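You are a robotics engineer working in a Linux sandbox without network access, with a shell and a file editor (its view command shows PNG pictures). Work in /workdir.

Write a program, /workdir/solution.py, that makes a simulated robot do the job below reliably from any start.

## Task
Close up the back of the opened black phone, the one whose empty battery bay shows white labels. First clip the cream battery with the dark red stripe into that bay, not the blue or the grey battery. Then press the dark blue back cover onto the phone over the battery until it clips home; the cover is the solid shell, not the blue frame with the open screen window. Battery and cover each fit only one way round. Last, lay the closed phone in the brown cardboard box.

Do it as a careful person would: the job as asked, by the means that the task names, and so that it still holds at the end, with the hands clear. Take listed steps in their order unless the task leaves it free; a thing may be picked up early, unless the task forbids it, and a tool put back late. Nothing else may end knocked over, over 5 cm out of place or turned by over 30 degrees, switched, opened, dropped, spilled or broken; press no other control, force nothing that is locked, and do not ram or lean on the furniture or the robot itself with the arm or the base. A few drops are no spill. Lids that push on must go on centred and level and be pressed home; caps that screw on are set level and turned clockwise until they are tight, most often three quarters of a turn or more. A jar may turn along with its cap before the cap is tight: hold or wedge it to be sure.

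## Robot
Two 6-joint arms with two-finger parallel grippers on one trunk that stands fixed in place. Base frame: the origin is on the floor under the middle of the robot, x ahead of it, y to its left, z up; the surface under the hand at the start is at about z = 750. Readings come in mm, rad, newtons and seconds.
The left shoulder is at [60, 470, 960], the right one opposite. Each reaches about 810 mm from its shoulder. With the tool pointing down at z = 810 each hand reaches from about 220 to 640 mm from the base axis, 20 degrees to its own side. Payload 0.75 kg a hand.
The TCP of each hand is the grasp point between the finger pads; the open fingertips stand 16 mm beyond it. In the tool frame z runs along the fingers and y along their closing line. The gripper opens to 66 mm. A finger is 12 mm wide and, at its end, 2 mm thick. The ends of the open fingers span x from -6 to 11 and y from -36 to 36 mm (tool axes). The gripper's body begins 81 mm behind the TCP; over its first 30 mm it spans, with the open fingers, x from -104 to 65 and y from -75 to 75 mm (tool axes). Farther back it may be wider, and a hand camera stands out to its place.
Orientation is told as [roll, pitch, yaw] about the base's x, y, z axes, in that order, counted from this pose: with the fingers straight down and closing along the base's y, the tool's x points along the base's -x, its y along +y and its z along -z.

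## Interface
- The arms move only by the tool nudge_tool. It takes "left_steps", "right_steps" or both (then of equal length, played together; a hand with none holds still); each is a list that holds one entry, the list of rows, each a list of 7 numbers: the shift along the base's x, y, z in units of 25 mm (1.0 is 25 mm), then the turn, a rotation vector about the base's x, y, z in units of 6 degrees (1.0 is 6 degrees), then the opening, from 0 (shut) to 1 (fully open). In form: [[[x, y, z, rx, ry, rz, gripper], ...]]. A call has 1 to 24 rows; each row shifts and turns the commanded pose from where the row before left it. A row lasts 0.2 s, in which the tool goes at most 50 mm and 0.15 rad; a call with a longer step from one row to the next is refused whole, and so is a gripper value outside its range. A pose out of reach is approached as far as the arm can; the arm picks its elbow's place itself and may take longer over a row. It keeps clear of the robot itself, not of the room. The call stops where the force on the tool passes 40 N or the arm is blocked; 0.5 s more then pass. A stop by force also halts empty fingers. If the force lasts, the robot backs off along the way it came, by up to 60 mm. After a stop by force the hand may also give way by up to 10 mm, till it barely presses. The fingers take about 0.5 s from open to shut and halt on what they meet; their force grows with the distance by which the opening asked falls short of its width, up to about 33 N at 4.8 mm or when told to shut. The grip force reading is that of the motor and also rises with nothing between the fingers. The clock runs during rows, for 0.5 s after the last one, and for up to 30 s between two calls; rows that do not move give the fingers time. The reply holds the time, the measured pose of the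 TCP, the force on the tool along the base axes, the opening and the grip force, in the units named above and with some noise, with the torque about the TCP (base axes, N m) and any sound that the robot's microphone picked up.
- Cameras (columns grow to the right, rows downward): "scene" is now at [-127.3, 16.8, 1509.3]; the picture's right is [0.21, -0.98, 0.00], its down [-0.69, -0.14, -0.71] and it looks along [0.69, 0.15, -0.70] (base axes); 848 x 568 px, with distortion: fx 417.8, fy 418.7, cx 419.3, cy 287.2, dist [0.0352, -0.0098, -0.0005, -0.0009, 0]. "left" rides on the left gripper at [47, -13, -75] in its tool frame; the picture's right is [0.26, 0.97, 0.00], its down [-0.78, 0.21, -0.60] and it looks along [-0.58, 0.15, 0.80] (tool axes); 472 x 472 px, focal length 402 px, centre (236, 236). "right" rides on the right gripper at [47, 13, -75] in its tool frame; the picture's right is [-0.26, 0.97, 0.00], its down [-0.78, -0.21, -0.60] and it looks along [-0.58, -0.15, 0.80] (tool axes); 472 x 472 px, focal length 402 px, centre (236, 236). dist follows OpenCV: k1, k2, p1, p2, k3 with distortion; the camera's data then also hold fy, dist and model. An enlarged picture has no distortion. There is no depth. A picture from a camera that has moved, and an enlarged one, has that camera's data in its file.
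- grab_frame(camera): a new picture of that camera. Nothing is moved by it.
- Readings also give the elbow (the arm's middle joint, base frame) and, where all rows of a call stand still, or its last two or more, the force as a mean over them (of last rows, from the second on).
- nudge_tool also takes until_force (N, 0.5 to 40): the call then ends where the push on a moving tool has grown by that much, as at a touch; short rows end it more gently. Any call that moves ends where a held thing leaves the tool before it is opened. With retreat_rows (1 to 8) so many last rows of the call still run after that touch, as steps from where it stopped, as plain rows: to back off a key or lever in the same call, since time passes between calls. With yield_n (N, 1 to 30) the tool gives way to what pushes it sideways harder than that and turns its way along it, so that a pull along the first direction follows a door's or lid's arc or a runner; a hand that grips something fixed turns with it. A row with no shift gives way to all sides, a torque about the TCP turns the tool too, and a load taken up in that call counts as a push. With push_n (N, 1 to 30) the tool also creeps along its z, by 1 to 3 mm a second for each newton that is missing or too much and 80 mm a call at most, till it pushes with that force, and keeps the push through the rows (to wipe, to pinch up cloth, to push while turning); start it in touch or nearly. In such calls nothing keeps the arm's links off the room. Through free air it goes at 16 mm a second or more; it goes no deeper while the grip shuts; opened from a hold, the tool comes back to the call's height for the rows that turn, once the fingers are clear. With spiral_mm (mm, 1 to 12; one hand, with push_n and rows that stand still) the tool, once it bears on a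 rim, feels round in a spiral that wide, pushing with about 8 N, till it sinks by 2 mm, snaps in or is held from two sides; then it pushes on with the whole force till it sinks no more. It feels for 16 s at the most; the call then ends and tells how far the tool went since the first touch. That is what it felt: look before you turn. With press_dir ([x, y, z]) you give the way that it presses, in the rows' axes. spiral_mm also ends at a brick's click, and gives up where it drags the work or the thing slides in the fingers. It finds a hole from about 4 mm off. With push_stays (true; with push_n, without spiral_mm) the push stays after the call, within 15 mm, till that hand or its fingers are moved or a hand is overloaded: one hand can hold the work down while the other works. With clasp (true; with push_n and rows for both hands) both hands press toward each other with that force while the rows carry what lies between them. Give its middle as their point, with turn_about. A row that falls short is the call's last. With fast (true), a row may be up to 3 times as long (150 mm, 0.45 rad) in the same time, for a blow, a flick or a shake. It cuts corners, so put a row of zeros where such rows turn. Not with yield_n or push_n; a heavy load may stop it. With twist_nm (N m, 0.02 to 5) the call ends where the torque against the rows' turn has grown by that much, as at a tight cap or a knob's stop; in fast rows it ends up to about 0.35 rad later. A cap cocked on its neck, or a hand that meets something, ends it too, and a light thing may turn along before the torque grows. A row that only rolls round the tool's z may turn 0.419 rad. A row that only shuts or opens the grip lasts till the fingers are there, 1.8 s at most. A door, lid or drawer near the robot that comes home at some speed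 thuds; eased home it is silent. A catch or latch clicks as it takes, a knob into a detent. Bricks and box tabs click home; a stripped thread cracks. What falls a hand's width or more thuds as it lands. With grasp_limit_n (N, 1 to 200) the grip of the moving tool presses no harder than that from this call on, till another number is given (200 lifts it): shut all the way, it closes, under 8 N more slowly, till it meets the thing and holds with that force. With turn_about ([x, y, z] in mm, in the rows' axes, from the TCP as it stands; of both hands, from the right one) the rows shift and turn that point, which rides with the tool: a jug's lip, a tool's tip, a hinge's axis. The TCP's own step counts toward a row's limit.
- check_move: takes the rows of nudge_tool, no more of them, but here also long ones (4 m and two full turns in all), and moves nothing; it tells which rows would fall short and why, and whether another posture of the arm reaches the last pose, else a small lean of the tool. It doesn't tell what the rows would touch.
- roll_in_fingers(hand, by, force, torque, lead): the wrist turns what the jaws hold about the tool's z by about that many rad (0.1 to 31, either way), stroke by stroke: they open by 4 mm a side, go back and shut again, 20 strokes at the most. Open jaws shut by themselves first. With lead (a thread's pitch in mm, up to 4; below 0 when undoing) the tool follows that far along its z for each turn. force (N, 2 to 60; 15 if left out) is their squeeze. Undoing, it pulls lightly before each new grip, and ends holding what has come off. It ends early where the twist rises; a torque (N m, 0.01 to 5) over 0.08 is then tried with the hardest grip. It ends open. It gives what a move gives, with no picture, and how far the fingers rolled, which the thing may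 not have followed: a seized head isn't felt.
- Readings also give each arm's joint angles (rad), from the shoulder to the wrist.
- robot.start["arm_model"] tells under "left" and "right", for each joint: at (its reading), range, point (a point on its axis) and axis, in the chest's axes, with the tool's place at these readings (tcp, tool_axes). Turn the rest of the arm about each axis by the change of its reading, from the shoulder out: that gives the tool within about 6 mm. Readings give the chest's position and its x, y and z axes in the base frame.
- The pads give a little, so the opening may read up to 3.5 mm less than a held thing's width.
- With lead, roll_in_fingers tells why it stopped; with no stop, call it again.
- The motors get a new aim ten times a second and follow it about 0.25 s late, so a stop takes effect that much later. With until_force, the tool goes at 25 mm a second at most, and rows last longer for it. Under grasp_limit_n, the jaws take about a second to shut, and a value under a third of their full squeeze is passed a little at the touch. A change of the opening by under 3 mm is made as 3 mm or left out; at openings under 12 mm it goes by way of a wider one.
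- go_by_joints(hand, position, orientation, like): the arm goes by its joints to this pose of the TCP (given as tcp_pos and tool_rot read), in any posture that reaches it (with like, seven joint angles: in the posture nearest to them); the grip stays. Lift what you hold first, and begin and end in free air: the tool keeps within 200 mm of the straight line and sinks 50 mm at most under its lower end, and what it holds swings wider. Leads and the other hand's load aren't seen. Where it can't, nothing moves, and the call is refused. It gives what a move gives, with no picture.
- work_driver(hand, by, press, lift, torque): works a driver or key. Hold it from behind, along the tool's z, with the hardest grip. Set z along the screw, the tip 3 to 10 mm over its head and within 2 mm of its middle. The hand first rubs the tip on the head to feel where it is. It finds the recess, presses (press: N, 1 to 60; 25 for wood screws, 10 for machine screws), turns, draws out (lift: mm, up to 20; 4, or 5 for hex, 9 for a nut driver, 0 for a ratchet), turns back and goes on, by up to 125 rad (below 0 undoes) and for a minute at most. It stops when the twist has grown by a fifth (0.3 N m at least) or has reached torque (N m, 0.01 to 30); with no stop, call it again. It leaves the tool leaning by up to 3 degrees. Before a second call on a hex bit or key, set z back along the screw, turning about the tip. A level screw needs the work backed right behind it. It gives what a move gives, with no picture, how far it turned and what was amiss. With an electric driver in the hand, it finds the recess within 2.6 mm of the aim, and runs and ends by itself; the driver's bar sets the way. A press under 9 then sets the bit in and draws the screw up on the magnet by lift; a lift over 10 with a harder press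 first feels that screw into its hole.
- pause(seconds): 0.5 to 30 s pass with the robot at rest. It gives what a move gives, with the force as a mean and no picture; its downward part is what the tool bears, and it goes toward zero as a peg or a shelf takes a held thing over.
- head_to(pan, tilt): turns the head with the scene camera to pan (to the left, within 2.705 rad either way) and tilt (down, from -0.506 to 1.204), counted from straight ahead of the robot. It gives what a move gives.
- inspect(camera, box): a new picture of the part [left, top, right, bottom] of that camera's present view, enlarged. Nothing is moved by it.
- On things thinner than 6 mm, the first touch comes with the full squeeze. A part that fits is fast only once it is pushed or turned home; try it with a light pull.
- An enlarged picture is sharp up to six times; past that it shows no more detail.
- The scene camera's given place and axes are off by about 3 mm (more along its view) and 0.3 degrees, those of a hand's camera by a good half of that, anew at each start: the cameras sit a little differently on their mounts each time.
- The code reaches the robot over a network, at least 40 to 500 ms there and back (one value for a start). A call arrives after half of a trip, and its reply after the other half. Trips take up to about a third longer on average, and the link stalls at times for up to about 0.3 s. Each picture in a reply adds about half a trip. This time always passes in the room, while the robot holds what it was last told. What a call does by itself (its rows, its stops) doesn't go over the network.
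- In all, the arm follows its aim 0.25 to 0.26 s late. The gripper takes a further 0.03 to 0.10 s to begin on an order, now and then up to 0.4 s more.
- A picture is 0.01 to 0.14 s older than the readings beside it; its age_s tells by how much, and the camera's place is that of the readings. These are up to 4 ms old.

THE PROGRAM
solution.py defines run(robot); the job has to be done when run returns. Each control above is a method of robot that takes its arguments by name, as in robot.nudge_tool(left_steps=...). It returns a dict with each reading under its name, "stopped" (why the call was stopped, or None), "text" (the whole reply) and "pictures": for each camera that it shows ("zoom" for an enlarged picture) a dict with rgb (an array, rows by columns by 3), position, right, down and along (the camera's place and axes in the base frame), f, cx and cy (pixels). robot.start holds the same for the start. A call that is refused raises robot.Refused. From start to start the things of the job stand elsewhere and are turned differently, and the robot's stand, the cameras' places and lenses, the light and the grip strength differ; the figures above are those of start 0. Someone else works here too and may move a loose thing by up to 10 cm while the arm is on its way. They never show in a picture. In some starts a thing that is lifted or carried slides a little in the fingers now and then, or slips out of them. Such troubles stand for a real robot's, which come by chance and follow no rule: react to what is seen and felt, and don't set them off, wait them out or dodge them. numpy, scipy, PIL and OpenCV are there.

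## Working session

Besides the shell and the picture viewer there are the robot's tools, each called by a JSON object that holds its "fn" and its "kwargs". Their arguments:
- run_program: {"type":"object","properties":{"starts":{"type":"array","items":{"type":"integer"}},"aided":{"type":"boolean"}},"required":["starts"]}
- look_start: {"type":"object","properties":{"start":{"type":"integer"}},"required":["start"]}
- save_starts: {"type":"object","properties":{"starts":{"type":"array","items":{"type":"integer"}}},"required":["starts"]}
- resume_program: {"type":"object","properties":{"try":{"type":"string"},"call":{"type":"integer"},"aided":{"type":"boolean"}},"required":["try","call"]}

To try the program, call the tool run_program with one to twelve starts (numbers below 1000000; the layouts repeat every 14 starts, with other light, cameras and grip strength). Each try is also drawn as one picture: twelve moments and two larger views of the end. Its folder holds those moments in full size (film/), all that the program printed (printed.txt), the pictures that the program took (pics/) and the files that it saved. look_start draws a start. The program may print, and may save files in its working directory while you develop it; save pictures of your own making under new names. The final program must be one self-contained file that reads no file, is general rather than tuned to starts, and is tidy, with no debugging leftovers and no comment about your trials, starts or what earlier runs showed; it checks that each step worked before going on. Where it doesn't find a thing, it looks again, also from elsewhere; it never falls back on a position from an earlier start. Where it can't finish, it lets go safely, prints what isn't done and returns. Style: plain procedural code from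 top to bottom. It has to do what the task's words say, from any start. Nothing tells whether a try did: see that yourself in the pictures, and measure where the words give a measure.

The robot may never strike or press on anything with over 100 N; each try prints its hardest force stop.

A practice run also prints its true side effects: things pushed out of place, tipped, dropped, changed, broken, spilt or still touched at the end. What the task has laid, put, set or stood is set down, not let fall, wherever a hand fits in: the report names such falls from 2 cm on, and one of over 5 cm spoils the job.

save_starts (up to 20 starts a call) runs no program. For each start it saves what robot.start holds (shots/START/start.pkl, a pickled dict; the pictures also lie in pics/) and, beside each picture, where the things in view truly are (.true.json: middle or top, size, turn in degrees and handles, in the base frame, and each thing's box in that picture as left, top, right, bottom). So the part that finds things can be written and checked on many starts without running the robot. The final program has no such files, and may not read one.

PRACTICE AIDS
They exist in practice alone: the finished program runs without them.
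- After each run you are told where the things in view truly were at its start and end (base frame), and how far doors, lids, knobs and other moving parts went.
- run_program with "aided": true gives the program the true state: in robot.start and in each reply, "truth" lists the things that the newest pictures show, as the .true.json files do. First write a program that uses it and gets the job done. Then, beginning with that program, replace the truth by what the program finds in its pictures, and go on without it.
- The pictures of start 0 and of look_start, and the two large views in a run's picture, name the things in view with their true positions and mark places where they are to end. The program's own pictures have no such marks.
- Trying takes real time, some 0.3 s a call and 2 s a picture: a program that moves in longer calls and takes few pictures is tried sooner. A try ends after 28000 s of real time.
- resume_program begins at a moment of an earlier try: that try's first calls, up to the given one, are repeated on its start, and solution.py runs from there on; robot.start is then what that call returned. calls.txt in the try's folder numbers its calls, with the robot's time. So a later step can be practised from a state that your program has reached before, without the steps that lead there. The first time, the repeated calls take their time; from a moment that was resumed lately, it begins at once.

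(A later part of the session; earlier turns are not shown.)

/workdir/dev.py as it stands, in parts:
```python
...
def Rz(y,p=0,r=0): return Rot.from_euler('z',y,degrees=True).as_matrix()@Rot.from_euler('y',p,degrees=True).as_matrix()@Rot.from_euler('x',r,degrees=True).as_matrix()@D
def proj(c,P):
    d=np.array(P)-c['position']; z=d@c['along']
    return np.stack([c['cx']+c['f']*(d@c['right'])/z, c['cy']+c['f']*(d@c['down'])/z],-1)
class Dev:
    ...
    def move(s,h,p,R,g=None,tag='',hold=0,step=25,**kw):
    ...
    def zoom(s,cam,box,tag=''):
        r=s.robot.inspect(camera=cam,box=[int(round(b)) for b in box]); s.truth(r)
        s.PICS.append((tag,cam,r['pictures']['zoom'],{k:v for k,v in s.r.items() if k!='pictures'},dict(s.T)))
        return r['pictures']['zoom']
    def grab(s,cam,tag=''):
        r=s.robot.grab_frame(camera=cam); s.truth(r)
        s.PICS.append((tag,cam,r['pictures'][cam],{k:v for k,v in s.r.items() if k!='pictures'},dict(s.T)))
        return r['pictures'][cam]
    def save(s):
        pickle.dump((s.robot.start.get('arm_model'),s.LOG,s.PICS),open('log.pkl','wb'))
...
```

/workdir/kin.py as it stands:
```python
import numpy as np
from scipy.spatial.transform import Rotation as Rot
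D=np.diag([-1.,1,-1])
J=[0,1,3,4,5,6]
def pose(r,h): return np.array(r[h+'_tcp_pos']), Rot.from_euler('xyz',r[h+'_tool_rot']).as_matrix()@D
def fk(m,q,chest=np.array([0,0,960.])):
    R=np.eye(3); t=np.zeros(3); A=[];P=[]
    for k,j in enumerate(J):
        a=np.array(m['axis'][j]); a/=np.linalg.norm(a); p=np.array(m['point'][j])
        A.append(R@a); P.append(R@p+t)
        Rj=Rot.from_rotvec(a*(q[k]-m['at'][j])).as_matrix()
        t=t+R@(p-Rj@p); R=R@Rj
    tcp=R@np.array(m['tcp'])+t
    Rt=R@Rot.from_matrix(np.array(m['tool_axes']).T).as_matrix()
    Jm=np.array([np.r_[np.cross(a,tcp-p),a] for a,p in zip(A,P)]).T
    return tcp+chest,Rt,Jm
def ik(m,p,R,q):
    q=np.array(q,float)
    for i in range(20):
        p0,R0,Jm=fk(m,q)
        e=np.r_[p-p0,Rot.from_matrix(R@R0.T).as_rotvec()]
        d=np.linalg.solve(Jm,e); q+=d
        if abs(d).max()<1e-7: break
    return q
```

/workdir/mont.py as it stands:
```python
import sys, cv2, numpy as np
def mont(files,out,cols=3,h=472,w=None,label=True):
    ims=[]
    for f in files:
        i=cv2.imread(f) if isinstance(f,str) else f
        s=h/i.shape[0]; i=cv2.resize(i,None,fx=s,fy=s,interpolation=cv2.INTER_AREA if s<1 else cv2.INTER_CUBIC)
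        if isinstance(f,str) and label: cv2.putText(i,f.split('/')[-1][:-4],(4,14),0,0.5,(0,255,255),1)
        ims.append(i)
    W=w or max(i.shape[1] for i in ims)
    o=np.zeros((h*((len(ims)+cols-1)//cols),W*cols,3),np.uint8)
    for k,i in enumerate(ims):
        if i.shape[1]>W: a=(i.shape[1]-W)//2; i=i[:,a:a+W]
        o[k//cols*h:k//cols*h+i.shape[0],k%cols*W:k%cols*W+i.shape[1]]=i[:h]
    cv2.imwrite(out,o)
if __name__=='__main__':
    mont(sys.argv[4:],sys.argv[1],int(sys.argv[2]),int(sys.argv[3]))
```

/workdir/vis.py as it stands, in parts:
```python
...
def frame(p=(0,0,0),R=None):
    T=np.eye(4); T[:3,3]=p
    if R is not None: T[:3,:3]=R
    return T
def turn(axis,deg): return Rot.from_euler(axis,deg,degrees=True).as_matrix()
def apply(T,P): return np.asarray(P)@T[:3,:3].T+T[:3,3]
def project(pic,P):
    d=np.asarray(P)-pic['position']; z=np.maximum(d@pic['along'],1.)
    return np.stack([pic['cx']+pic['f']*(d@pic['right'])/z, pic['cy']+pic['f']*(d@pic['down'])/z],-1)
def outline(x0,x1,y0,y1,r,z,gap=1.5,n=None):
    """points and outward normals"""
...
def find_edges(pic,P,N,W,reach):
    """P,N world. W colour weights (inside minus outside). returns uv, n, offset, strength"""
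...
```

View /workdir/tmp/a.png

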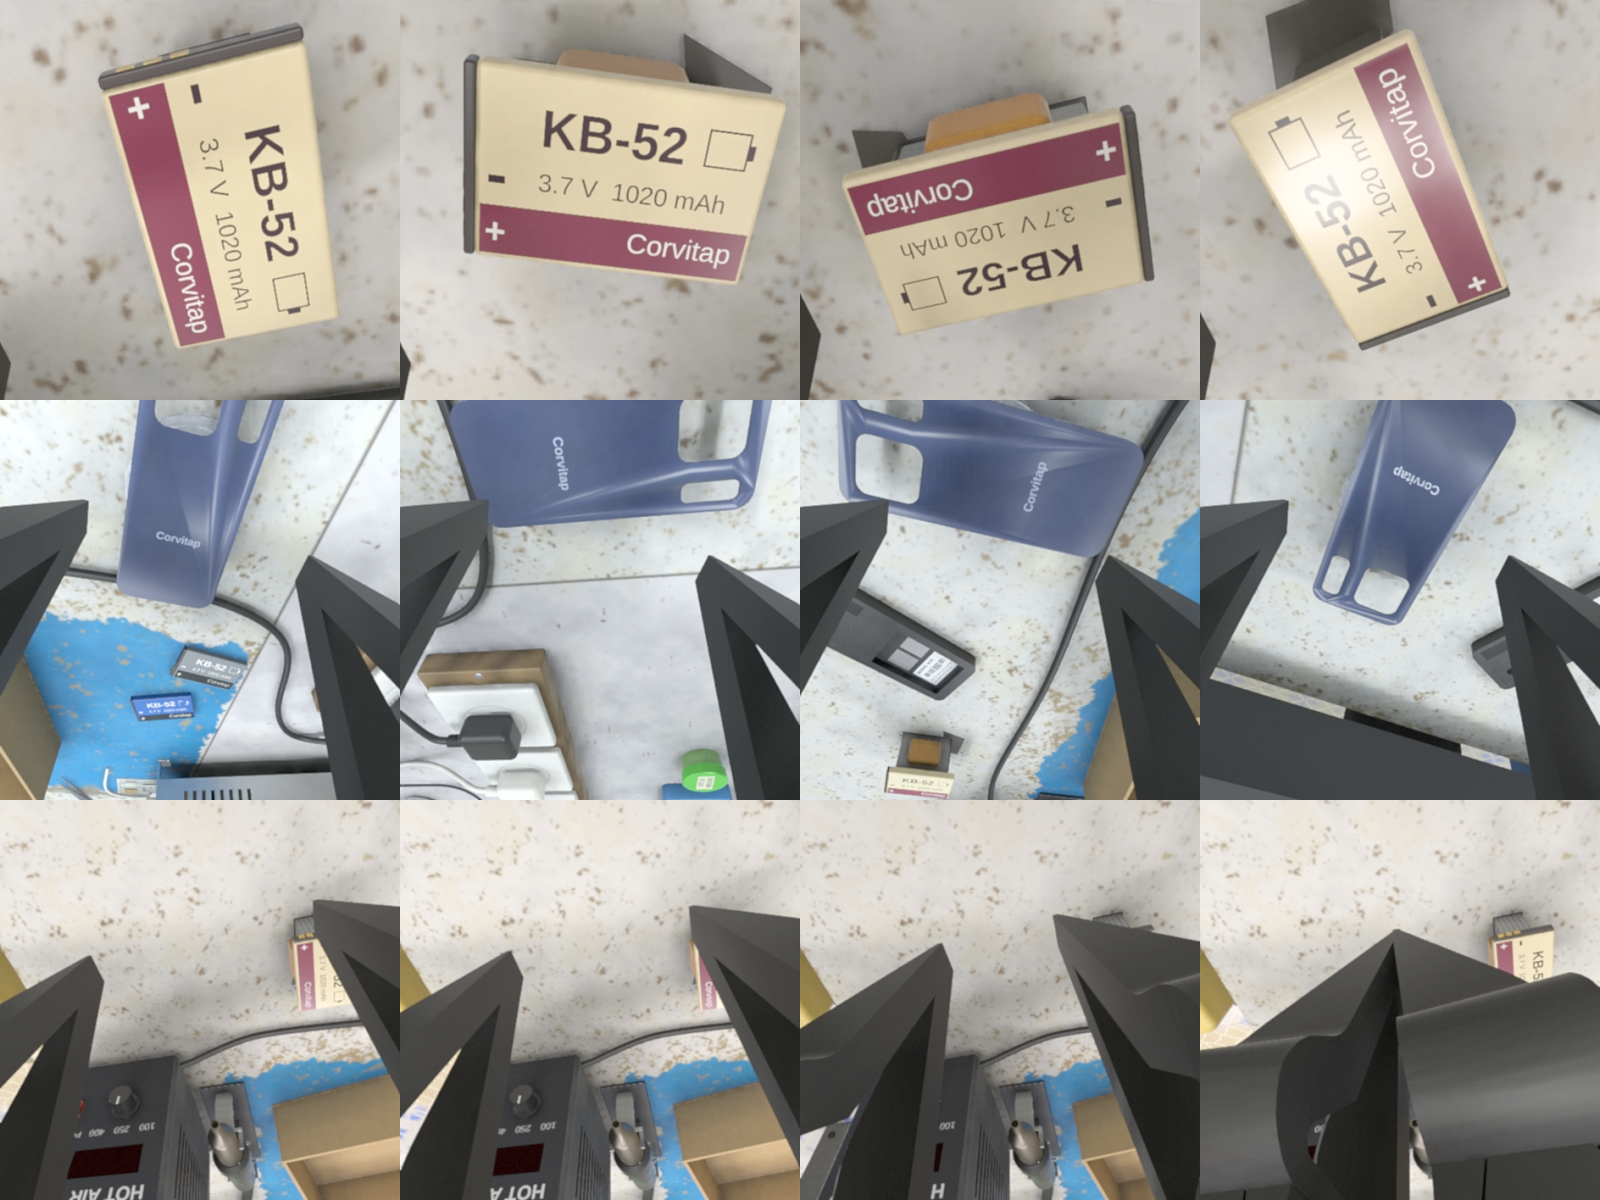

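```bash
cd /workdir; cat > ba2.py <<'EOF'
from vis import *
import pickle,sys
from scipy.optimize import least_squares
np.set_printoptions(suppress=True,linewidth=200,precision=2)
M,L,PICS=pickle.load(open('runs/005_start3/log.pkl','rb'))
DARK=-np.ones(3)/3; LIGHT=-DARK
YEL=np.array([.5,.5,-1]); BLUE=np.array([-.7,-.5,.5]); RED=np.array([0,-1.,0])
which=sys.argv[1]
def sel(o,f):
    P,N=o; k=f(N); return P[k],N[k]
if which=='bat':
  PICS=PICS[:8]; T0=frame((350,-100,790))
  g0=dict(hw=17,zt=-.3,zb=-4.7,cap=-24.8,capx=-26.5,sx0=-23.5,sx1=26,sy0=-16.5,sy1=-7,mx0=-22,mx1=-19.3,my0=-2.5,my1=-1.2)
  def parts(g):
    return [(sel(outline(-26.5,26.5,-g['hw'],g['hw'],0,g['zt'],n=(30,20)),lambda N:N[:,0]>-.5),'far',YEL),
      (sel(outline(-26.5,26.5,-g['hw'],g['hw'],0,g['zb'],n=(30,20)),lambda N:N[:,0]>-.5),'near',YEL),
      (sel(outline(-26.5,26.5,-g['hw'],g['hw'],0,g['zt'],n=(30,20)),lambda N:N[:,0]<-.5),'far',DARK),
      (sel(outline(-26.5,26.5,-g['hw'],g['hw'],0,g['zb'],n=(30,20)),lambda N:N[:,0]<-.5),'near',DARK),
      (sel(outline(g['cap'],26.5,-g['hw'],g['hw'],0,0,n=(30,20)),lambda N:N[:,0]<-.5),'mark',LIGHT),
      (outline(g['sx0'],g['sx1'],g['sy0'],g['sy1'],0,0,n=(30,6)),'mark',RED),
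      (outline(g['mx0'],g['mx1'],g['my0'],g['my1'],0,0,n=(3,1)),'mark',DARK)]
else:
  PICS=PICS[13:21]; T0=frame((350,150,784))
  g0=dict(hw=26,r=8,zt=-.3,zb=-7,ax0=-53,ax1=-28,ay0=-20,ay1=4,ar=4,bx0=-53,bx1=-29.5,by0=12.5,by1=21.5,br=3,zw=-1.2)
  def parts(g):
    return [(outline(-59.5,59.5,-g['hw'],g['hw'],g['r'],g['zt'],n=(60,24)),'far',BLUE),
      (outline(-59.5,59.5,-g['hw'],g['hw'],g['r'],g['zb'],n=(60,24)),'near',BLUE),
      (outline(g['ax0'],g['ax1'],g['ay0'],g['ay1'],g['ar'],0,n=(12,12)),'near',-BLUE),
      (outline(g['ax0'],g['ax1'],g['ay0'],g['ay1'],g['ar'],g['zw'],n=(12,12)),'far',-BLUE),
      (outline(g['bx0'],g['bx1'],g['by0'],g['by1'],g['br'],0,n=(12,3)),'near',-BLUE),
      (outline(g['bx0'],g['bx1'],g['by0'],g['by1'],g['br'],g['zw'],n=(12,3)),'far',-BLUE)]
def model(g):
    o=parts(g)
    P=np.vstack([a[0][0] for a in o]);N=np.vstack([a[0][1] for a in o])
    K=np.concatenate([[a[1]]*len(a[0][0]) for a in o]);W=np.vstack([[a[2]]*len(a[0][0]) for a in o])
    I=np.concatenate([[i]*len(a[0][0]) for i,a in enumerate(o)])
    return P,N,K,W,I
def visible(P,N,K,eye,g):
    d=eye-P; face=np.sum(d*N,1)/np.linalg.norm(d,axis=1)
    return np.select([K=='far',K=='near'],[face<0,face>0.0],True)
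def TT(x,T0): return T0@frame(x[:3],Rot.from_rotvec(x[3:6]).as_matrix())
def coarse(pic,T0,g):
    P,N,K,W,I=model(g); best=(-1,)
    v=visible(P,N,K,apply(np.linalg.inv(T0),pic['position']),g)
    gr=cv2.GaussianBlur(pic['rgb'].astype(np.float32),(0,0),3)
    for yaw in range(-8,9,2):
      for dx in range(-16,17,1):
        for dy in range(-16,17,1):
            T=T0@frame((dx,dy,0),turn('z',yaw))
            a=project(pic,apply(T,P[v]-N[v])).astype(int).clip(0,471);b=project(pic,apply(T,P[v]+N[v])).astype(int).clip(0,471)
            s=np.sum(np.clip(((gr[a[:,1],a[:,0]]-gr[b[:,1],b[:,0]])*W[v]).sum(1),-30,30))
            if s>best[0]: best=(s,T,dx,dy,yaw)
    print(best[0],best[2:]); return best[1]
g=dict(g0); keys=list(g)
Ts=[coarse(PICS[2*k][2],T0,g) for k in range(4)]
for it,reach in enumerate([3,2.5,2,1.5,1.5,1,1,.7,.7,.5]):
    P,N,K,W,I=model(g); obs=[]
    for j,pp in enumerate(PICS):
        pic=pp[2]; T=Ts[j//2]
        v=visible(P,N,K,apply(np.linalg.inv(T),pic['position']),g)
        uv,n,st=find_edges(pic,apply(T,P),N@T[:3,:3].T,W,max(2,reach*pic['f']/130))
        v&=st>3
        obs.append((j,v,uv[v],n[v]))
    free=keys if it>=2 else []
    def res(x):
        gg=dict(g); gg.update(zip(free,x[24:])); P=model(gg)[0]
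        return np.concatenate([np.sum((project(PICS[j][2],apply(TT(x[j//2*6:],Ts[j//2]),P[v]))-uv)*n,1) for j,v,uv,n in obs]+[.3*(x[24:]-[g0[k] for k in free])])
    x0=np.r_[np.zeros(24),[g[k] for k in free]]
    s=least_squares(res,x0,loss='cauchy',f_scale=max(.4,reach),x_scale='jac',max_nfev=20)
    Ts=[TT(s.x[6*k:],Ts[k]) for k in range(4)]; g.update(zip(free,s.x[24:]))
print(reach,np.median(abs(s.fun)),len(s.fun))
print({k:round(float(v),2) for k,v in g.items()})
for T in Ts: print(T[:3,3],Rot.from_matrix(T[:3,:3]).as_euler('xyz',degrees=True))
ims=[]
P,N,K,W,I=model(g)
for j,v,uv,n in obs:
    pic=PICS[j][2]; im=(255*(pic['rgb'][...,::-1]/255.)**0.8).astype(np.uint8).copy()
    u=project(pic,apply(Ts[j//2],P[v])); e=np.sum((u-uv)*n,1)
    print(j,[ (round(float(np.median(e[I[v]==i])),2) if (I[v]==i).any() else None) for i in range(7)])
    for a,b in zip(u,e): cv2.circle(im,(int(a[0]),int(a[1])),1,(0,255,0) if abs(b)<.7 else (0,0,255),-1)
    ims.append(im)
from mont import mont
mont(ims,f'tmp/{which}.png',4,380)
EOF
python3 ba2.py bat; python3 ba2.py cov; python3 -c "
import cv2,numpy as np
cv2.imwrite('tmp/a.png',np.vstack([cv2.imread('tmp/bat.png')[380:],cv2.imread('tmp/cov.png')]))"
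```

```text
5026.897672017416 (3, 5, -2)
4496.466812133789 (3, 3, -2)
4384.895432790121 (1, 6, -2)
3272.9943593343096 (0, 4, -2)
0.5 0.19381958678194006 1537
{'hw': 16.93, 'zt': -0.73, 'zb': -4.97, 'cap': -24.27, 'capx': -26.5, 'sx0': -23.41, 'sx1': 25.54, 'sy0': -15.72, 'sy1': -6.36, 'mx0': -21.99, 'mx1': -19.16, 'my0': -2.23, 'my1': -0.98}
[352.97 -95.   790.14] [ 0.12 -1.57 -1.86]
[352.29 -97.08 790.24] [ 0.51 -1.61 -1.8 ]
[350.59 -93.87 790.27] [ 0.05 -1.34 -1.87]
[349.25 -95.83 789.9 ] [-0.01 -1.85 -1.91]
0 [-0.05, None, None, -1.08, -0.12, 0.29, 0.16]
1 [-0.0, None, None, -1.14, -0.07, 0.02, -0.05]
2 [0.02, 0.2, 1.57, None, 1.41, 0.38, 0.2]
3 [0.09, -0.28, 0.07, None, -0.09, -0.09, 0.0]
4 [1.95, -1.26, 0.69, None, 0.54, 1.04, 0.11]
5 [-0.04, 0.32, -0.02, None, -0.2, -0.07, -0.05]
6 [0.03, -0.16, 0.1, None, 0.7, 0.14, 0.07]
7 [-0.02, 0.03, -1.75, None, 0.06, -0.14, -0.05]
6237.989287185668 (-1, -3, 2)
5450.472766876221 (-2, -1, 0)
5798.161567687987 (-3, -6, 0)
7083.636263656616 (-7, -3, 2)
0.5 0.3282608266752043 1506
{'hw': 25.73, 'r': 8.16, 'zt': -0.58, 'zb': -4.23, 'ax0': -53.09, 'ax1': -27.34, 'ay0': -19.8, 'ay1': 4.1, 'ar': 5.19, 'bx0': -53.12, 'bx1': -29.31, 'by0': 12.27, 'by1': 21.29, 'br': 3.24, 'zw': -1.45}
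[348.66 147.07 787.17] [-1.83  2.87  0.61]
[348.39 148.12 789.56] [-1.85  1.25  0.39]
[347.06 145.67 788.65] [-1.68  1.32  0.69]
[345.93 147.45 787.72] [-2.28  2.    0.58]
0 [0.25, None, None, 0.5, -0.72, 0.77, None]
1 [-0.55, None, None, -0.24, 0.12, -0.09, None]
2 [0.5, None, -1.49, 0.55, -0.74, 0.65, None]
3 [-0.24, None, 0.12, -0.26, 0.17, -0.02, None]
4 [0.46, -0.15, -0.38, 0.18, 0.04, 0.54, None]
5 [-0.1, 0.55, 0.11, -0.02, -0.19, -0.19, None]
6 [0.27, None, -1.07, 1.19, -1.96, 0.12, None]
7 [-0.03, None, 0.16, -0.14, 0.01, -0.01, None]
```

View /workdir/tmp/a.png

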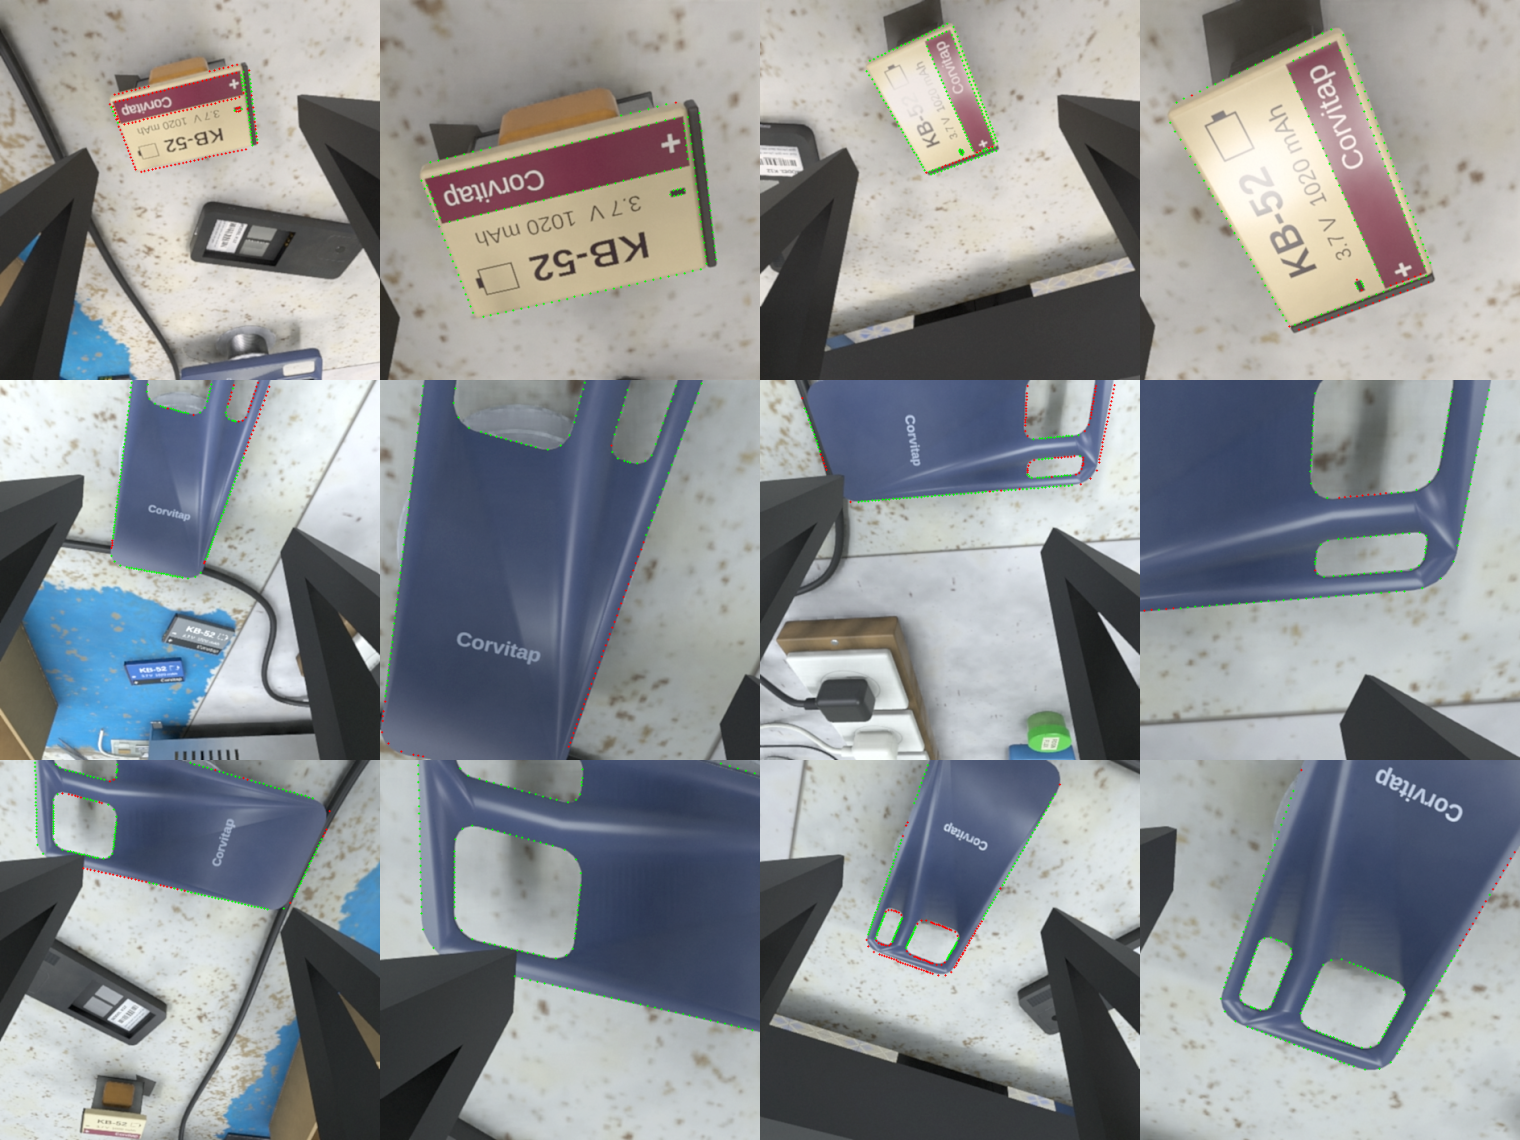

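```bash
cd /workdir
cat > solution.py <<'EOF'
import sys; sys.path.insert(0,'/workdir')
from dev import *
def run(robot):
    sys.stdout=open('out.txt','w')
    d=Dev(robot)
    for h,y in (('right',-1),('left',1)):
        d.move(h,[270,y*190+20,880],Rz(0))
        for g in [1,.8,.6,.4]:
            d.move(h,[270,y*190+20,880],Rz(0),g=g,hold=4); d.grab(h,'finger')
            if g in (1,.6):
                c=d.PICS[-1][2]; p,R=pose(d.r,h)
                for s in (-1,1):
                    u=proj(c,p+R@[0,s*33*g,14]); d.zoom(h,[u[0]-40,u[1]-40,u[0]+40,u[1]+40],'tip')
        d.move(h,[300,y*300,1000],Rz(0),g=1)
    d.save(); sys.stdout.flush()
EOF
```

```text
(no output)
```

{"fn": "run_program", "kwargs": {"starts": [1]}}

```text
start 1: the program ran to its end; ended at 35 s after 28 calls; force stops 0; side effects: none; picture: runs/006_start1/film.png
truly, at the start (base frame, mm): opened keypad phone middle [285.0, 116.0, 756.0], turned 105.0 degrees; box for repaired phones top [615.0, 85.0, 752.0], turned 90.0 degrees; cream phone battery middle [400.0, -50.0, 788.0], turned 90.0 degrees; small transformer middle [405.0, -50.0, 767.0], turned 90.0 degrees; hot air heat knob middle [469.0, -202.0, 808.0], turned to -0.0 degrees (shut -120.0, open 120.0); phone back cover middle [400.0, 200.0, 781.0], turned 90.0 degrees; solder wire spool middle [415.0, 200.0, 763.0], turned 90.0 degrees; hot air switch middle [474.0, -245.0, 807.0], turned to 12.0 degrees (shut 12.0, open -12.0); hot air station middle [545.0, -216.0, 817.0], turned -90.0 degrees; hot air handpiece middle [584.0, -138.0, 795.0], turned -180.0 degrees; hot air station flex middle [513.0, 168.0, 757.0]; hot air station plug middle [510.0, 400.0, 783.0], turned 90.0 degrees; hot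 air cradle middle [593.0, -138.0, 780.0], turned 90.0 degrees; grey phone battery middle [545.0, 250.0, 753.0], turned 172.0 degrees; box for repaired phones middle [615.0, 85.0, 780.0], turned 90.0 degrees; blue phone battery middle [605.0, 225.0, 753.0], turned -160.0 degrees
truly, at the end (base frame, mm): opened keypad phone middle [285.0, 116.0, 756.0], turned 105.0 degrees; box for repaired phones top [615.0, 85.0, 752.0], turned 90.0 degrees; phone back cover middle [400.0, 200.0, 781.0], turned 90.0 degrees; hot air switch middle [474.0, -245.0, 807.0], turned to 12.0 degrees (shut 12.0, open -12.0); solder wire spool middle [415.0, 200.0, 763.0], turned 90.0 degrees; hot air heat knob middle [469.0, -202.0, 808.0], turned to -0.0 degrees (shut -120.0, open 120.0); hot air station plug middle [510.0, 400.0, 783.0], turned 90.0 degrees; green flux lid middle [330.0, 530.0, 771.0], turned 90.0 degrees; hot air station middle [545.0, -216.0, 817.0], turned -90.0 degrees; flux jar middle [330.0, 530.0, 762.0], turned 90.0 degrees; cream phone battery middle [400.0, -50.0, 788.0], turned 90.0 degrees; hot air station flex middle [513.0, 168.0, 757.0]; grey phone battery middle [545.0, 250.0, 753.0], turned 172.0 degrees; small transformer middle [405.0, -50.0, 767.0], turned 90.0 degrees; blue phone battery middle [605.0, 225.0, 753.0], turned -160.0 degrees; hot air handpiece middle [584.0, -138.0, 795.0], turned -180.0 degrees
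truly, parts that move: hot air heat knob turns from -120 (shut) to 120 (open) degrees: -0 at the start, -0 to -0 on the way, -0 at the end; hot air switch turns from 12 (shut) to -12 (open) degrees: 12 at the start, 12 to 12 on the way, 12 at the end
```

```bash
cd /workdir; python3 -c "
from mont import *
from dev import *
import pickle
M,L,P=pickle.load(open('runs/006_start1/log.pkl','rb'))
print([(i,p[0],p[3][p[1]+'_opening']) for i,p in enumerate(P)])
def g(i):
    im=(255*(P[i][2]['rgb'][...,::-1]/255.)**0.5).astype(np.uint8).copy()
    h=P[i][1]; p,R=pose(P[i][3],h); o=P[i][3][h+'_opening']/2
    for s in (-1,1):
        for x in (-6,6):
            for y in (0,2):
                u=proj(P[i][2],p+R@[x,s*(o+y),16]); cv2.circle(im,(int(u[0]),int(u[1])),2,(0,0,255),-1)
    return im
mont([g(i) for i in [1,2,5,6,9,10,13,14]],'tmp/a.png',4,360)"
```

```text
[(0, 'finger', 66.1), (1, 'tip', 66.1), (2, 'tip', 66.1), (3, 'finger', 52.8), (4, 'finger', 39.9), (5, 'tip', 39.9), (6, 'tip', 39.9), (7, 'finger', 25.9), (8, 'finger', 66.1), (9, 'tip', 66.1), (10, 'tip', 66.1), (11, 'finger', 52.8), (12, 'finger', 39.9), (13, 'tip', 39.9), (14, 'tip', 39.9), (15, 'finger', 25.9)]
```

View /workdir/tmp/a.png

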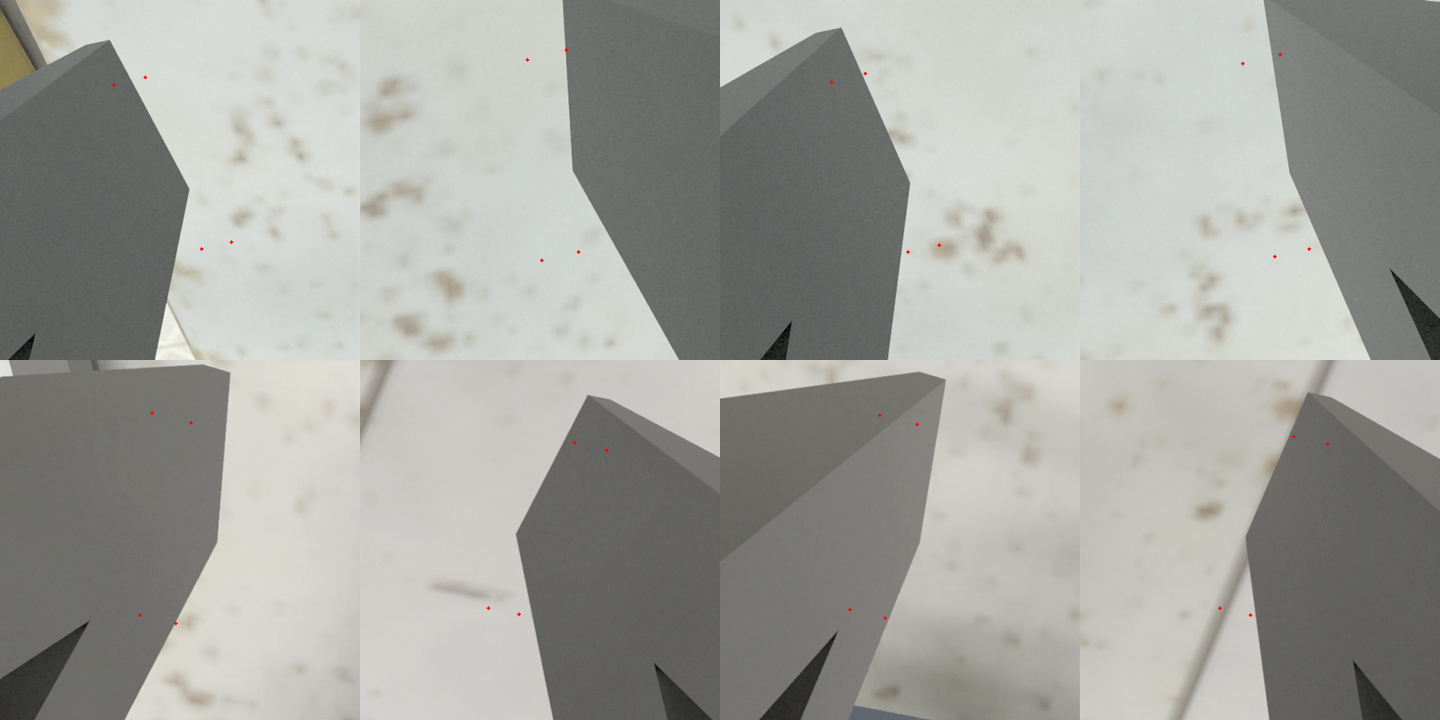

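```bash
cd /workdir; cat > ba_finger.py <<'EOF'
from vis import *
from kin import pose
import pickle,sys
from scipy.optimize import least_squares
np.set_printoptions(suppress=True,linewidth=200,precision=2)
views=[]
def intool(pic,r,h):
    p,R=pose(r,h); c=dict(pic)
    c['position']=np.array([47,-13 if h=='left' else 13,-75.])
    for k in ('right','down','along'): c[k]=R.T@pic[k]
    return c,R.T@(pic['position']-p)
for run,st in (('005_start3',3),('006_start1',1)):
    M,L,P=pickle.load(open(f'runs/{run}/log.pkl','rb'))
    for p in P:
        if p[0] in('finger','tip') and p[3][p[1]+'_opening']>20:
            c,pos=intool(p[2],p[3],p[1]); c['position']=pos; views.append(((st,p[1]),c,p[3][p[1]+'_opening'],p[0]))
for st in range(14):
    s=pickle.load(open(f'shots/{st}/start.pkl','rb'))
    for h in ('left','right'):
        c,pos=intool(s['pictures'][h],s,h); c['position']=pos; views.append(((st,h),c,s[h+'_opening'],'finger'))
print([ (v[1]['position'].round(1)) for v in views[-6:]], views[-1][1]['right'],views[-1][1]['down'],views[-1][1]['along'])
def ray(c,u,y):
    d=c['along']+c['right']*(u[0]-c['cx'])/c['f']+c['down']*(u[1]-c['cy'])/c['f']; return c['position']+d*(y-c['position'][1])/d[1]
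M,L,P=pickle.load(open(f'runs/006_start1/log.pkl','rb'))
k=472/360
for i,s,us in ((1,-1,[(110,40),(189,189),(155,359)]),(2,1,[(573-360,171),(679-360,359)]),(9,-1,[(230,12),(217,182),(125,359)]),(10,1,[(588-360,35),(516-360,175),(553-360,359)])):
    c,pos=intool(P[i][2],P[i][3],P[i][1]); c['position']=pos
    print(i,[ray(c,np.array(u)*k,s*33.05) for u in us])
pickle.dump(views,open('tmp/fviews.pkl','wb'))
EOF
python3 ba_finger.py
```

```text
[array([ 47.7, -12.4, -75.3]), array([ 46.9,  12.9, -75.5]), array([ 46.9, -12.9, -75.6]), array([ 47.5,  12.7, -75.4]), array([ 47.6, -12.1, -75.7]), array([ 46.7,  12.7, -75.2])] [-0.26  0.97 -0.  ] [-0.78 -0.21 -0.6 ] [-0.58 -0.15  0.8 ]
1 [array([  9.49, -33.05,  14.24]), array([ -0.8 , -33.05,  14.3 ]), array([ -3.6 , -33.05,   1.56])]
2 [array([ 3.31, 33.05,  7.97]), array([ 1.88, 33.05, -8.05])]
9 [array([  5.64, -33.05,  24.58]), array([ -5.2 , -33.05,  25.11]), array([ -6.45, -33.05,   6.15])]
10 [array([ 8.49, 33.05, 17.29]), array([-1.34, 33.05, 17.25]), array([-4.36, 33.05,  2.96])]
```

```bash
cd /workdir; cat > ba_finger2.py <<'EOF'
from vis import *
import pickle,sys
from scipy.optimize import least_squares
np.set_printoptions(suppress=True,linewidth=200,precision=2)
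views=pickle.load(open('tmp/fviews.pkl','rb'))
ids=sorted(set(v[0] for v in views))
print(np.array([v[1]['position'] for v in views[-28:] if v[0][1]=='right']).T)
def edge_search(pic,P,Tn,s,reach):
    uv=project(pic,P); tang=project(pic,P+Tn*.5)-uv; tang/=np.linalg.norm(tang,axis=1)[:,None]
    n=np.c_[-tang[:,1],tang[:,0]]*s
    ss=np.arange(-reach-4,reach+4.01,0.5)
    pts=uv[:,None,None]+ss[None,:,None,None]*n[:,None,None]+np.arange(-2,3)[None,None,:,None]*tang[:,None,None]-0.5
    pts=pts.astype(np.float32).reshape(len(P),-1,2)
    col=cv2.remap(pic['rgb'].astype(np.float32).mean(2),pts[...,0],pts[...,1],cv2.INTER_LINEAR,borderMode=cv2.BORDER_REPLICATE).reshape(len(P),len(ss),5).mean(2)
    g=ndimage.gaussian_filter1d(col,1.6,axis=1,order=1)*2
    g=g[:,7:-7]; ss=ss[7:-7]
    k=(g[:,1:-1]*np.exp(-.5*(ss[1:-1]/reach)**2)).argmax(1)+1; i=np.arange(len(P))
    a,b,c=g[i,k-1],g[i,k],g[i,k+1]
    off=ss[k]+np.clip(0.25*(a-c)/np.minimum(a-2*b+c,-1e-6),-.5,.5)
    ok=(uv>3).all(1)&(uv<469).all(1)&(b>6)
    return uv+off[:,None]*n,n,ok
# params per side: xa,za,xb,zb,cx,t,dx,dy
G=np.array([[9,16,-1.3,16,-8,1.5,8,15]]*2,float)
def lines(g,s,o):
    A=np.array([g[0],s*o/2,g[1]]);B=np.array([g[2],s*o/2,g[3]]);C=B+[g[4],0,-40];A2=A+[0,s*g[5],0];Dd=A2+[g[6],s*g[7],-40]
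    P=[];T=[]
    for a,b,t in ((A,B,np.linspace(.12,.88,10)),(B,C,np.linspace(.03,.5,12)),(Dd,A2,np.linspace(.5,.97,12))):
        P.append(a+t[:,None]*(b-a)); T.append([(b-a)/np.linalg.norm(b-a)]*len(t))
    return np.vstack(P),np.vstack(T)
off=np.zeros((len(ids),3))
for reach in [4,4,3,3,2,2,1,1,.6]:
    obs=[]
    for key,pic,o,tag in views:
        for si,s in enumerate((-1,1)):
            P,T=lines(G[si],s,o); uv,n,ok=edge_search(pic,P+off[ids.index(key)],T,s,max(2,reach*pic['f']/100))
            if ok.any(): obs.append((ids.index(key),pic,o,si,s,ok,uv[ok],n[ok]))
    def res(x):
        g=x[:16].reshape(2,8); of=x[16:].reshape(-1,3)
        return np.concatenate([np.sum((project(pic,lines(g[si],s,o)[0][ok]+of[k])-uv)*n,1)*(400/pic['f'])**.5 for k,pic,o,si,s,ok,uv,n in obs]+[.3*x[16:]])
    from scipy.sparse import lil_matrix
    x0=np.r_[G.ravel(),off.ravel()]
    S=lil_matrix((len(res(x0)),len(x0)),dtype=int); r=0
    for k,pic,o,si,s,ok,uv,n in obs: S[r:r+len(uv),si*8:si*8+8]=1; S[r:r+len(uv),16+3*k:19+3*k]=1; r+=len(uv)
    for j in range(off.size): S[r+j,16+j]=1
    so=least_squares(res,x0,loss='soft_l1',f_scale=max(.3,reach/2),jac_sparsity=S,max_nfev=25,x_scale='jac',tr_options={'atol':1e-10,'btol':1e-10})
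    G=so.x[:16].reshape(2,8); off=so.x[16:].reshape(-1,3)
    print(reach,np.median(abs(so.fun)),len(so.fun))
print(G); print(off.T, off.mean(0),off.std(0))
ims=[]
for key,pic,o,tag in [views[i] for i in (0,2,5,6,9,10,-1,-4)]:
    im=(255*(pic['rgb'][...,::-1]/255.)**0.6).astype(np.uint8).copy()
    for si,s in enumerate((-1,1)):
        for a in project(pic,lines(G[si],s,o)[0]+off[ids.index(key)]): cv2.circle(im,(int(a[0]),int(a[1])),1,(0,255,0),-1)
    ims.append(im)
from mont import mont
mont(ims,'tmp/a.png',4,360)
EOF
time python3 ba_finger2.py
```

```text
[[ 46.85  47.24  47.01  46.43  47.1   47.55  47.    47.28  46.8   47.15  46.85  46.9   47.46  46.68]
 [ 12.37  12.74  12.87  12.32  12.17  12.12  12.19  12.1   12.61  12.22  12.17  12.86  12.67  12.7 ]
 [-75.36 -75.24 -74.99 -75.29 -75.46 -75.29 -75.52 -75.12 -75.49 -75.33 -75.12 -75.47 -75.38 -75.23]]
4 0.720247888341462 2894
4 0.7101449217773681 2914
3 0.6684222022064752 2893
3 0.6634865058672244 2884
2 0.6103630627675161 2848
2 0.5940310882359909 2846
1 0.5254341691516954 2769
1 0.5199725762537541 2766
0.6 0.47693416266539446 2699
[[ 8.05 16.4  -1.86 16.55 -6.07  2.6   8.23 16.55]
 [ 8.1  16.89 -1.98 17.14 -5.13  1.84  7.74 18.23]]
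[[-0.02 -0.96 -0.71  2.48 -0.36  0.64 -1.62 -2.33 -0.3   1.37  3.51  1.67 -0.83  0.98 -0.81  2.4  -0.34 -2.05  0.95 -0.47 -2.91 -0.62  1.97 -3.82  0.33  0.05  1.38  0.7 ]
 [ 0.6  -1.43  0.84  1.34  0.54  0.25  0.14  0.63  1.02  0.56 -1.18 -0.48  3.69  0.92 -0.84  0.6  -0.75 -0.66  0.64  2.23 -0.89 -1.26 -0.87  0.17 -1.73  0.47 -0.2   0.01]
 [-0.24  2.57  2.22 -4.61  1.93 -1.57 -1.07 -1.08  4.92  0.86 -4.48 -1.   -0.14 -1.51  4.87  0.28  3.62  0.71 -2.7  -1.56  0.76  1.76 -1.36  1.99 -1.65  0.4   0.56 -1.2 ]] [0.01 0.15 0.12] [1.65 1.14 2.32]
real	0m16.058s
user	0m16.070s
sys	0m0.196s
```

View /workdir/tmp/a.png

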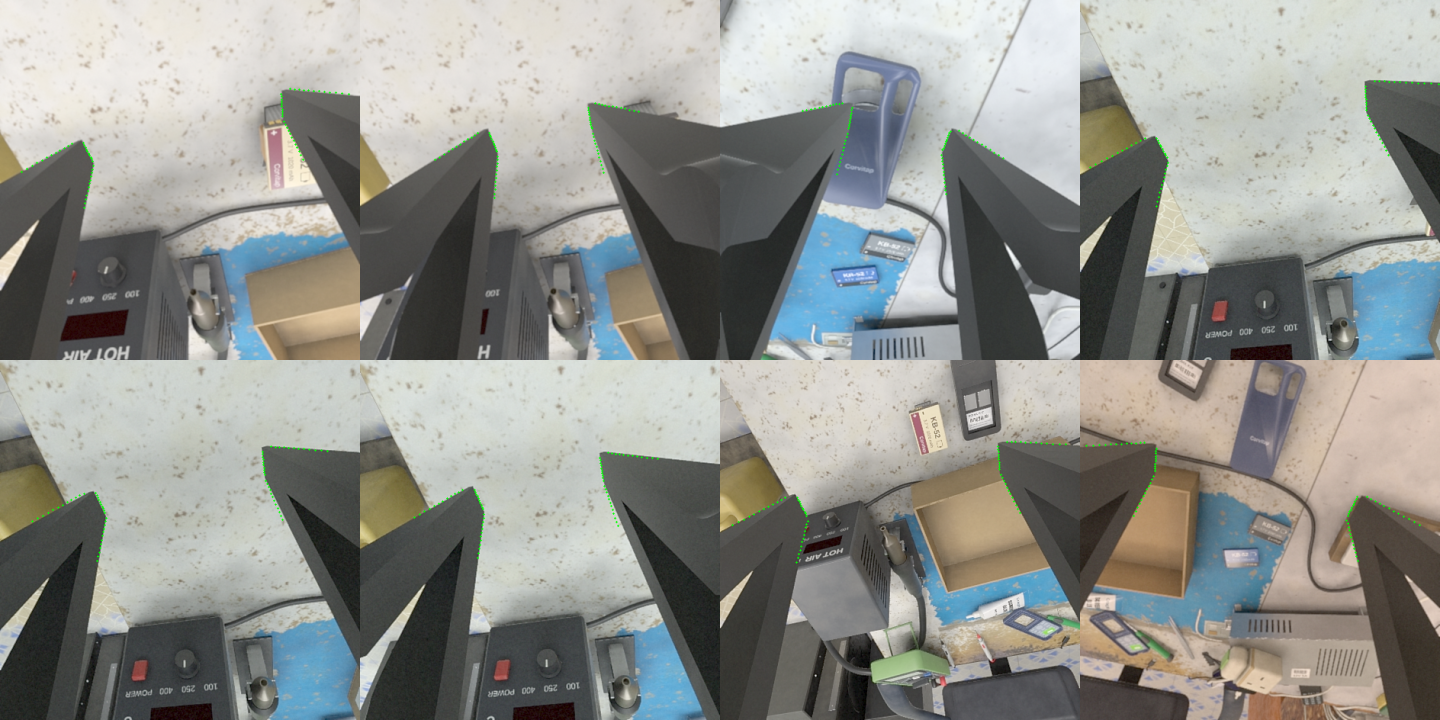

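```bash
cd /workdir; python3 - <<'EOF'
s=open('ba_finger2.py').read()
s=s.replace("G=np.array([[9,16,-1.3,16,-8,1.5,8,15]]*2,float)","G=np.array([[8,16.5,-1.9,16.5,-6,2,8,17,0,0,0]]*2,float)")
s=s.replace("A=np.array([g[0],s*o/2,g[1]]);B=np.array([g[2],s*o/2,g[3]]);C=B+[g[4],0,-40]","A=np.array([g[0],s*(o/2+g[8]),g[1]]);B=np.array([g[2],s*(o/2+g[9]),g[3]]);C=B+[g[4],s*g[10],-40]")
s=s.replace("x[:16].reshape(2,8); of=x[16:]","x[:22].reshape(2,11); of=x[22:]").replace(".3*x[16:]]",".2*x[22:],(g-g[::-1]).ravel()*SYM]").replace("si*8:si*8+8","si*11:si*11+11").replace("16+3*k:19+3*k","22+3*k:25+3*k").replace("S[r+j,16+j]=1","S[r+j,22+j]=1\n    S[r+off.size:,:22]=1").replace("so.x[:16].reshape(2,8); off=so.x[16:]","so.x[:22].reshape(2,11); off=so.x[22:]")
s=s.replace("off=np.zeros","SYM=float(sys.argv[1])\noff=np.zeros").replace("[4,4,3,3,2,2,1,1,.6]","[4,4,3,3,2,2,1,1,.6,.6,.4]").replace("    print(reach,np.median(abs(so.fun)),len(so.fun))","print(reach,np.median(abs(so.fun)),len(so.fun))")
open('ba_finger2.py','w').write(s)
EOF
python3 ba_finger2.py 0.01 | tail -n +4;  python3 ba_finger2.py 10 | tail -n +4
```

```text
0.4 0.2699023069898724 2728
[[  8.07  16.46  -1.74  16.39 -14.69   2.43   8.05  17.3   -0.06  -0.14   4.23]
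 [  8.09  16.35  -1.65  16.55 -14.64   2.64   7.74  18.26   0.01   0.02   4.12]]
[[-0.29 -1.05 -0.83  2.39 -0.47  0.59 -1.75 -2.39  0.04  1.71  3.43  1.93 -0.84  0.94 -0.82  2.32 -0.59 -2.01  0.87 -0.58 -2.79 -0.43  1.88 -3.96  0.6  -0.03  1.28  0.62]
 [ 0.83 -1.65  0.81  1.18  0.5   0.03  0.13  0.42  1.65  0.16 -1.19 -0.83  3.68  0.72 -0.96  0.43 -0.83 -0.95  0.64  2.06 -0.78 -1.65 -0.86 -0.03 -1.49  0.27 -0.28 -0.18]
 [ 0.69  2.79  2.63 -4.45  2.31 -1.39 -0.67 -1.02  3.51 -0.12 -4.16 -1.66  0.04 -1.43  5.13  0.47  4.13  0.48 -2.44 -1.38  0.2   0.62 -1.    2.23 -2.76  0.57  0.7  -1.03]] [-0.01  0.07  0.11] [1.67 1.17 2.28]
0.4 0.2652117845190861 2727
[[  8.08  16.36  -1.7   16.39 -14.72   2.49   7.77  18.19  -0.01  -0.07   4.2 ]
 [  8.1   16.37  -1.64  16.4  -14.72   2.5    7.77  18.19  -0.03  -0.06   4.2 ]]
[[-0.31 -1.06 -0.85  2.38 -0.49  0.59 -1.76 -2.38  0.06  1.71  3.42  1.93 -0.85  0.96 -0.76  2.32 -0.61 -1.99  0.86 -0.57 -2.58 -0.43  1.87 -3.96  0.59 -0.03  1.28  0.63]
 [ 0.89 -1.59  0.87  1.24  0.55  0.09  0.19  0.48  1.69  0.22 -1.13 -0.77  3.73  0.77 -0.93  0.49 -0.78 -0.9   0.69  2.11 -0.6  -1.6  -0.8   0.03 -1.43  0.32 -0.23 -0.13]
 [ 0.74  2.83  2.67 -4.4   2.36 -1.34 -0.62 -0.96  3.55 -0.07 -4.1  -1.59  0.08 -1.38  5.22  0.52  4.18  0.53 -2.39 -1.32 -0.43  0.68 -0.95  2.28 -2.7   0.62  0.77 -0.98]] [-0.    0.12  0.14] [1.66 1.17 2.28]
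```

```bash
cd /workdir
cat > solution.py <<'EOF'
import sys; sys.path.insert(0,'/workdir')
from dev import *
def run(robot):
    sys.stdout=open('out.txt','w')
    d=Dev(robot); rng=np.random.default_rng(int(robot.start['left_tcp_pos'][0]*10))
    ph=np.array(d.T['opened keypad phone']['centre'])
    for h,y in (('right',-1),('left',1)):
        o='left' if h=='right' else 'right'
        d.move(o,[300,-y*350,1000],Rz(0))
        d.move(h,[280,y*200,900],Rz(0),hold=3); d.grab(h,'finger')
        for i in range(40):
            P=np.array([rng.uniform(260,400),y*rng.uniform(-10,180),rng.uniform(870,900)])
            if np.hypot(P[0]-60,P[1]-y*470)>575: continue
            d.move(h,P,Rz(rng.uniform(-40,40),rng.uniform(-10,10),rng.uniform(-10,10)),tag='big',hold=2)
        P0=ph+[-5,0,75]
        for i in range(14):
            P=P0+rng.uniform(-1,1,3)*[20,20,15]
            d.move(h,P,Rz(rng.uniform(-8,8),rng.uniform(-8,8),rng.uniform(-8,8)),tag='small',hold=4,step=10); d.grab(h,'phone')
    d.move('left',[300,100,880],Rz(-90),hold=2); robot.head_to(pan=0.0,tilt=0.9)
    c=robot.grab_frame(camera='scene')['pictures']['scene']; u=proj(c,[300,100,950]); d.zoom('scene',[u[0]-120,u[1]-80,u[0]+120,u[1]+80],'side')
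    d.move('left',[300,100,880],Rz(-90,0,-40),hold=2)
    u=proj(c,[350,100,930]); d.zoom('scene',[u[0]-120,u[1]-80,u[0]+120,u[1]+80],'side')
    d.save(); sys.stdout.flush()
EOF
```

```text
(no output)
```

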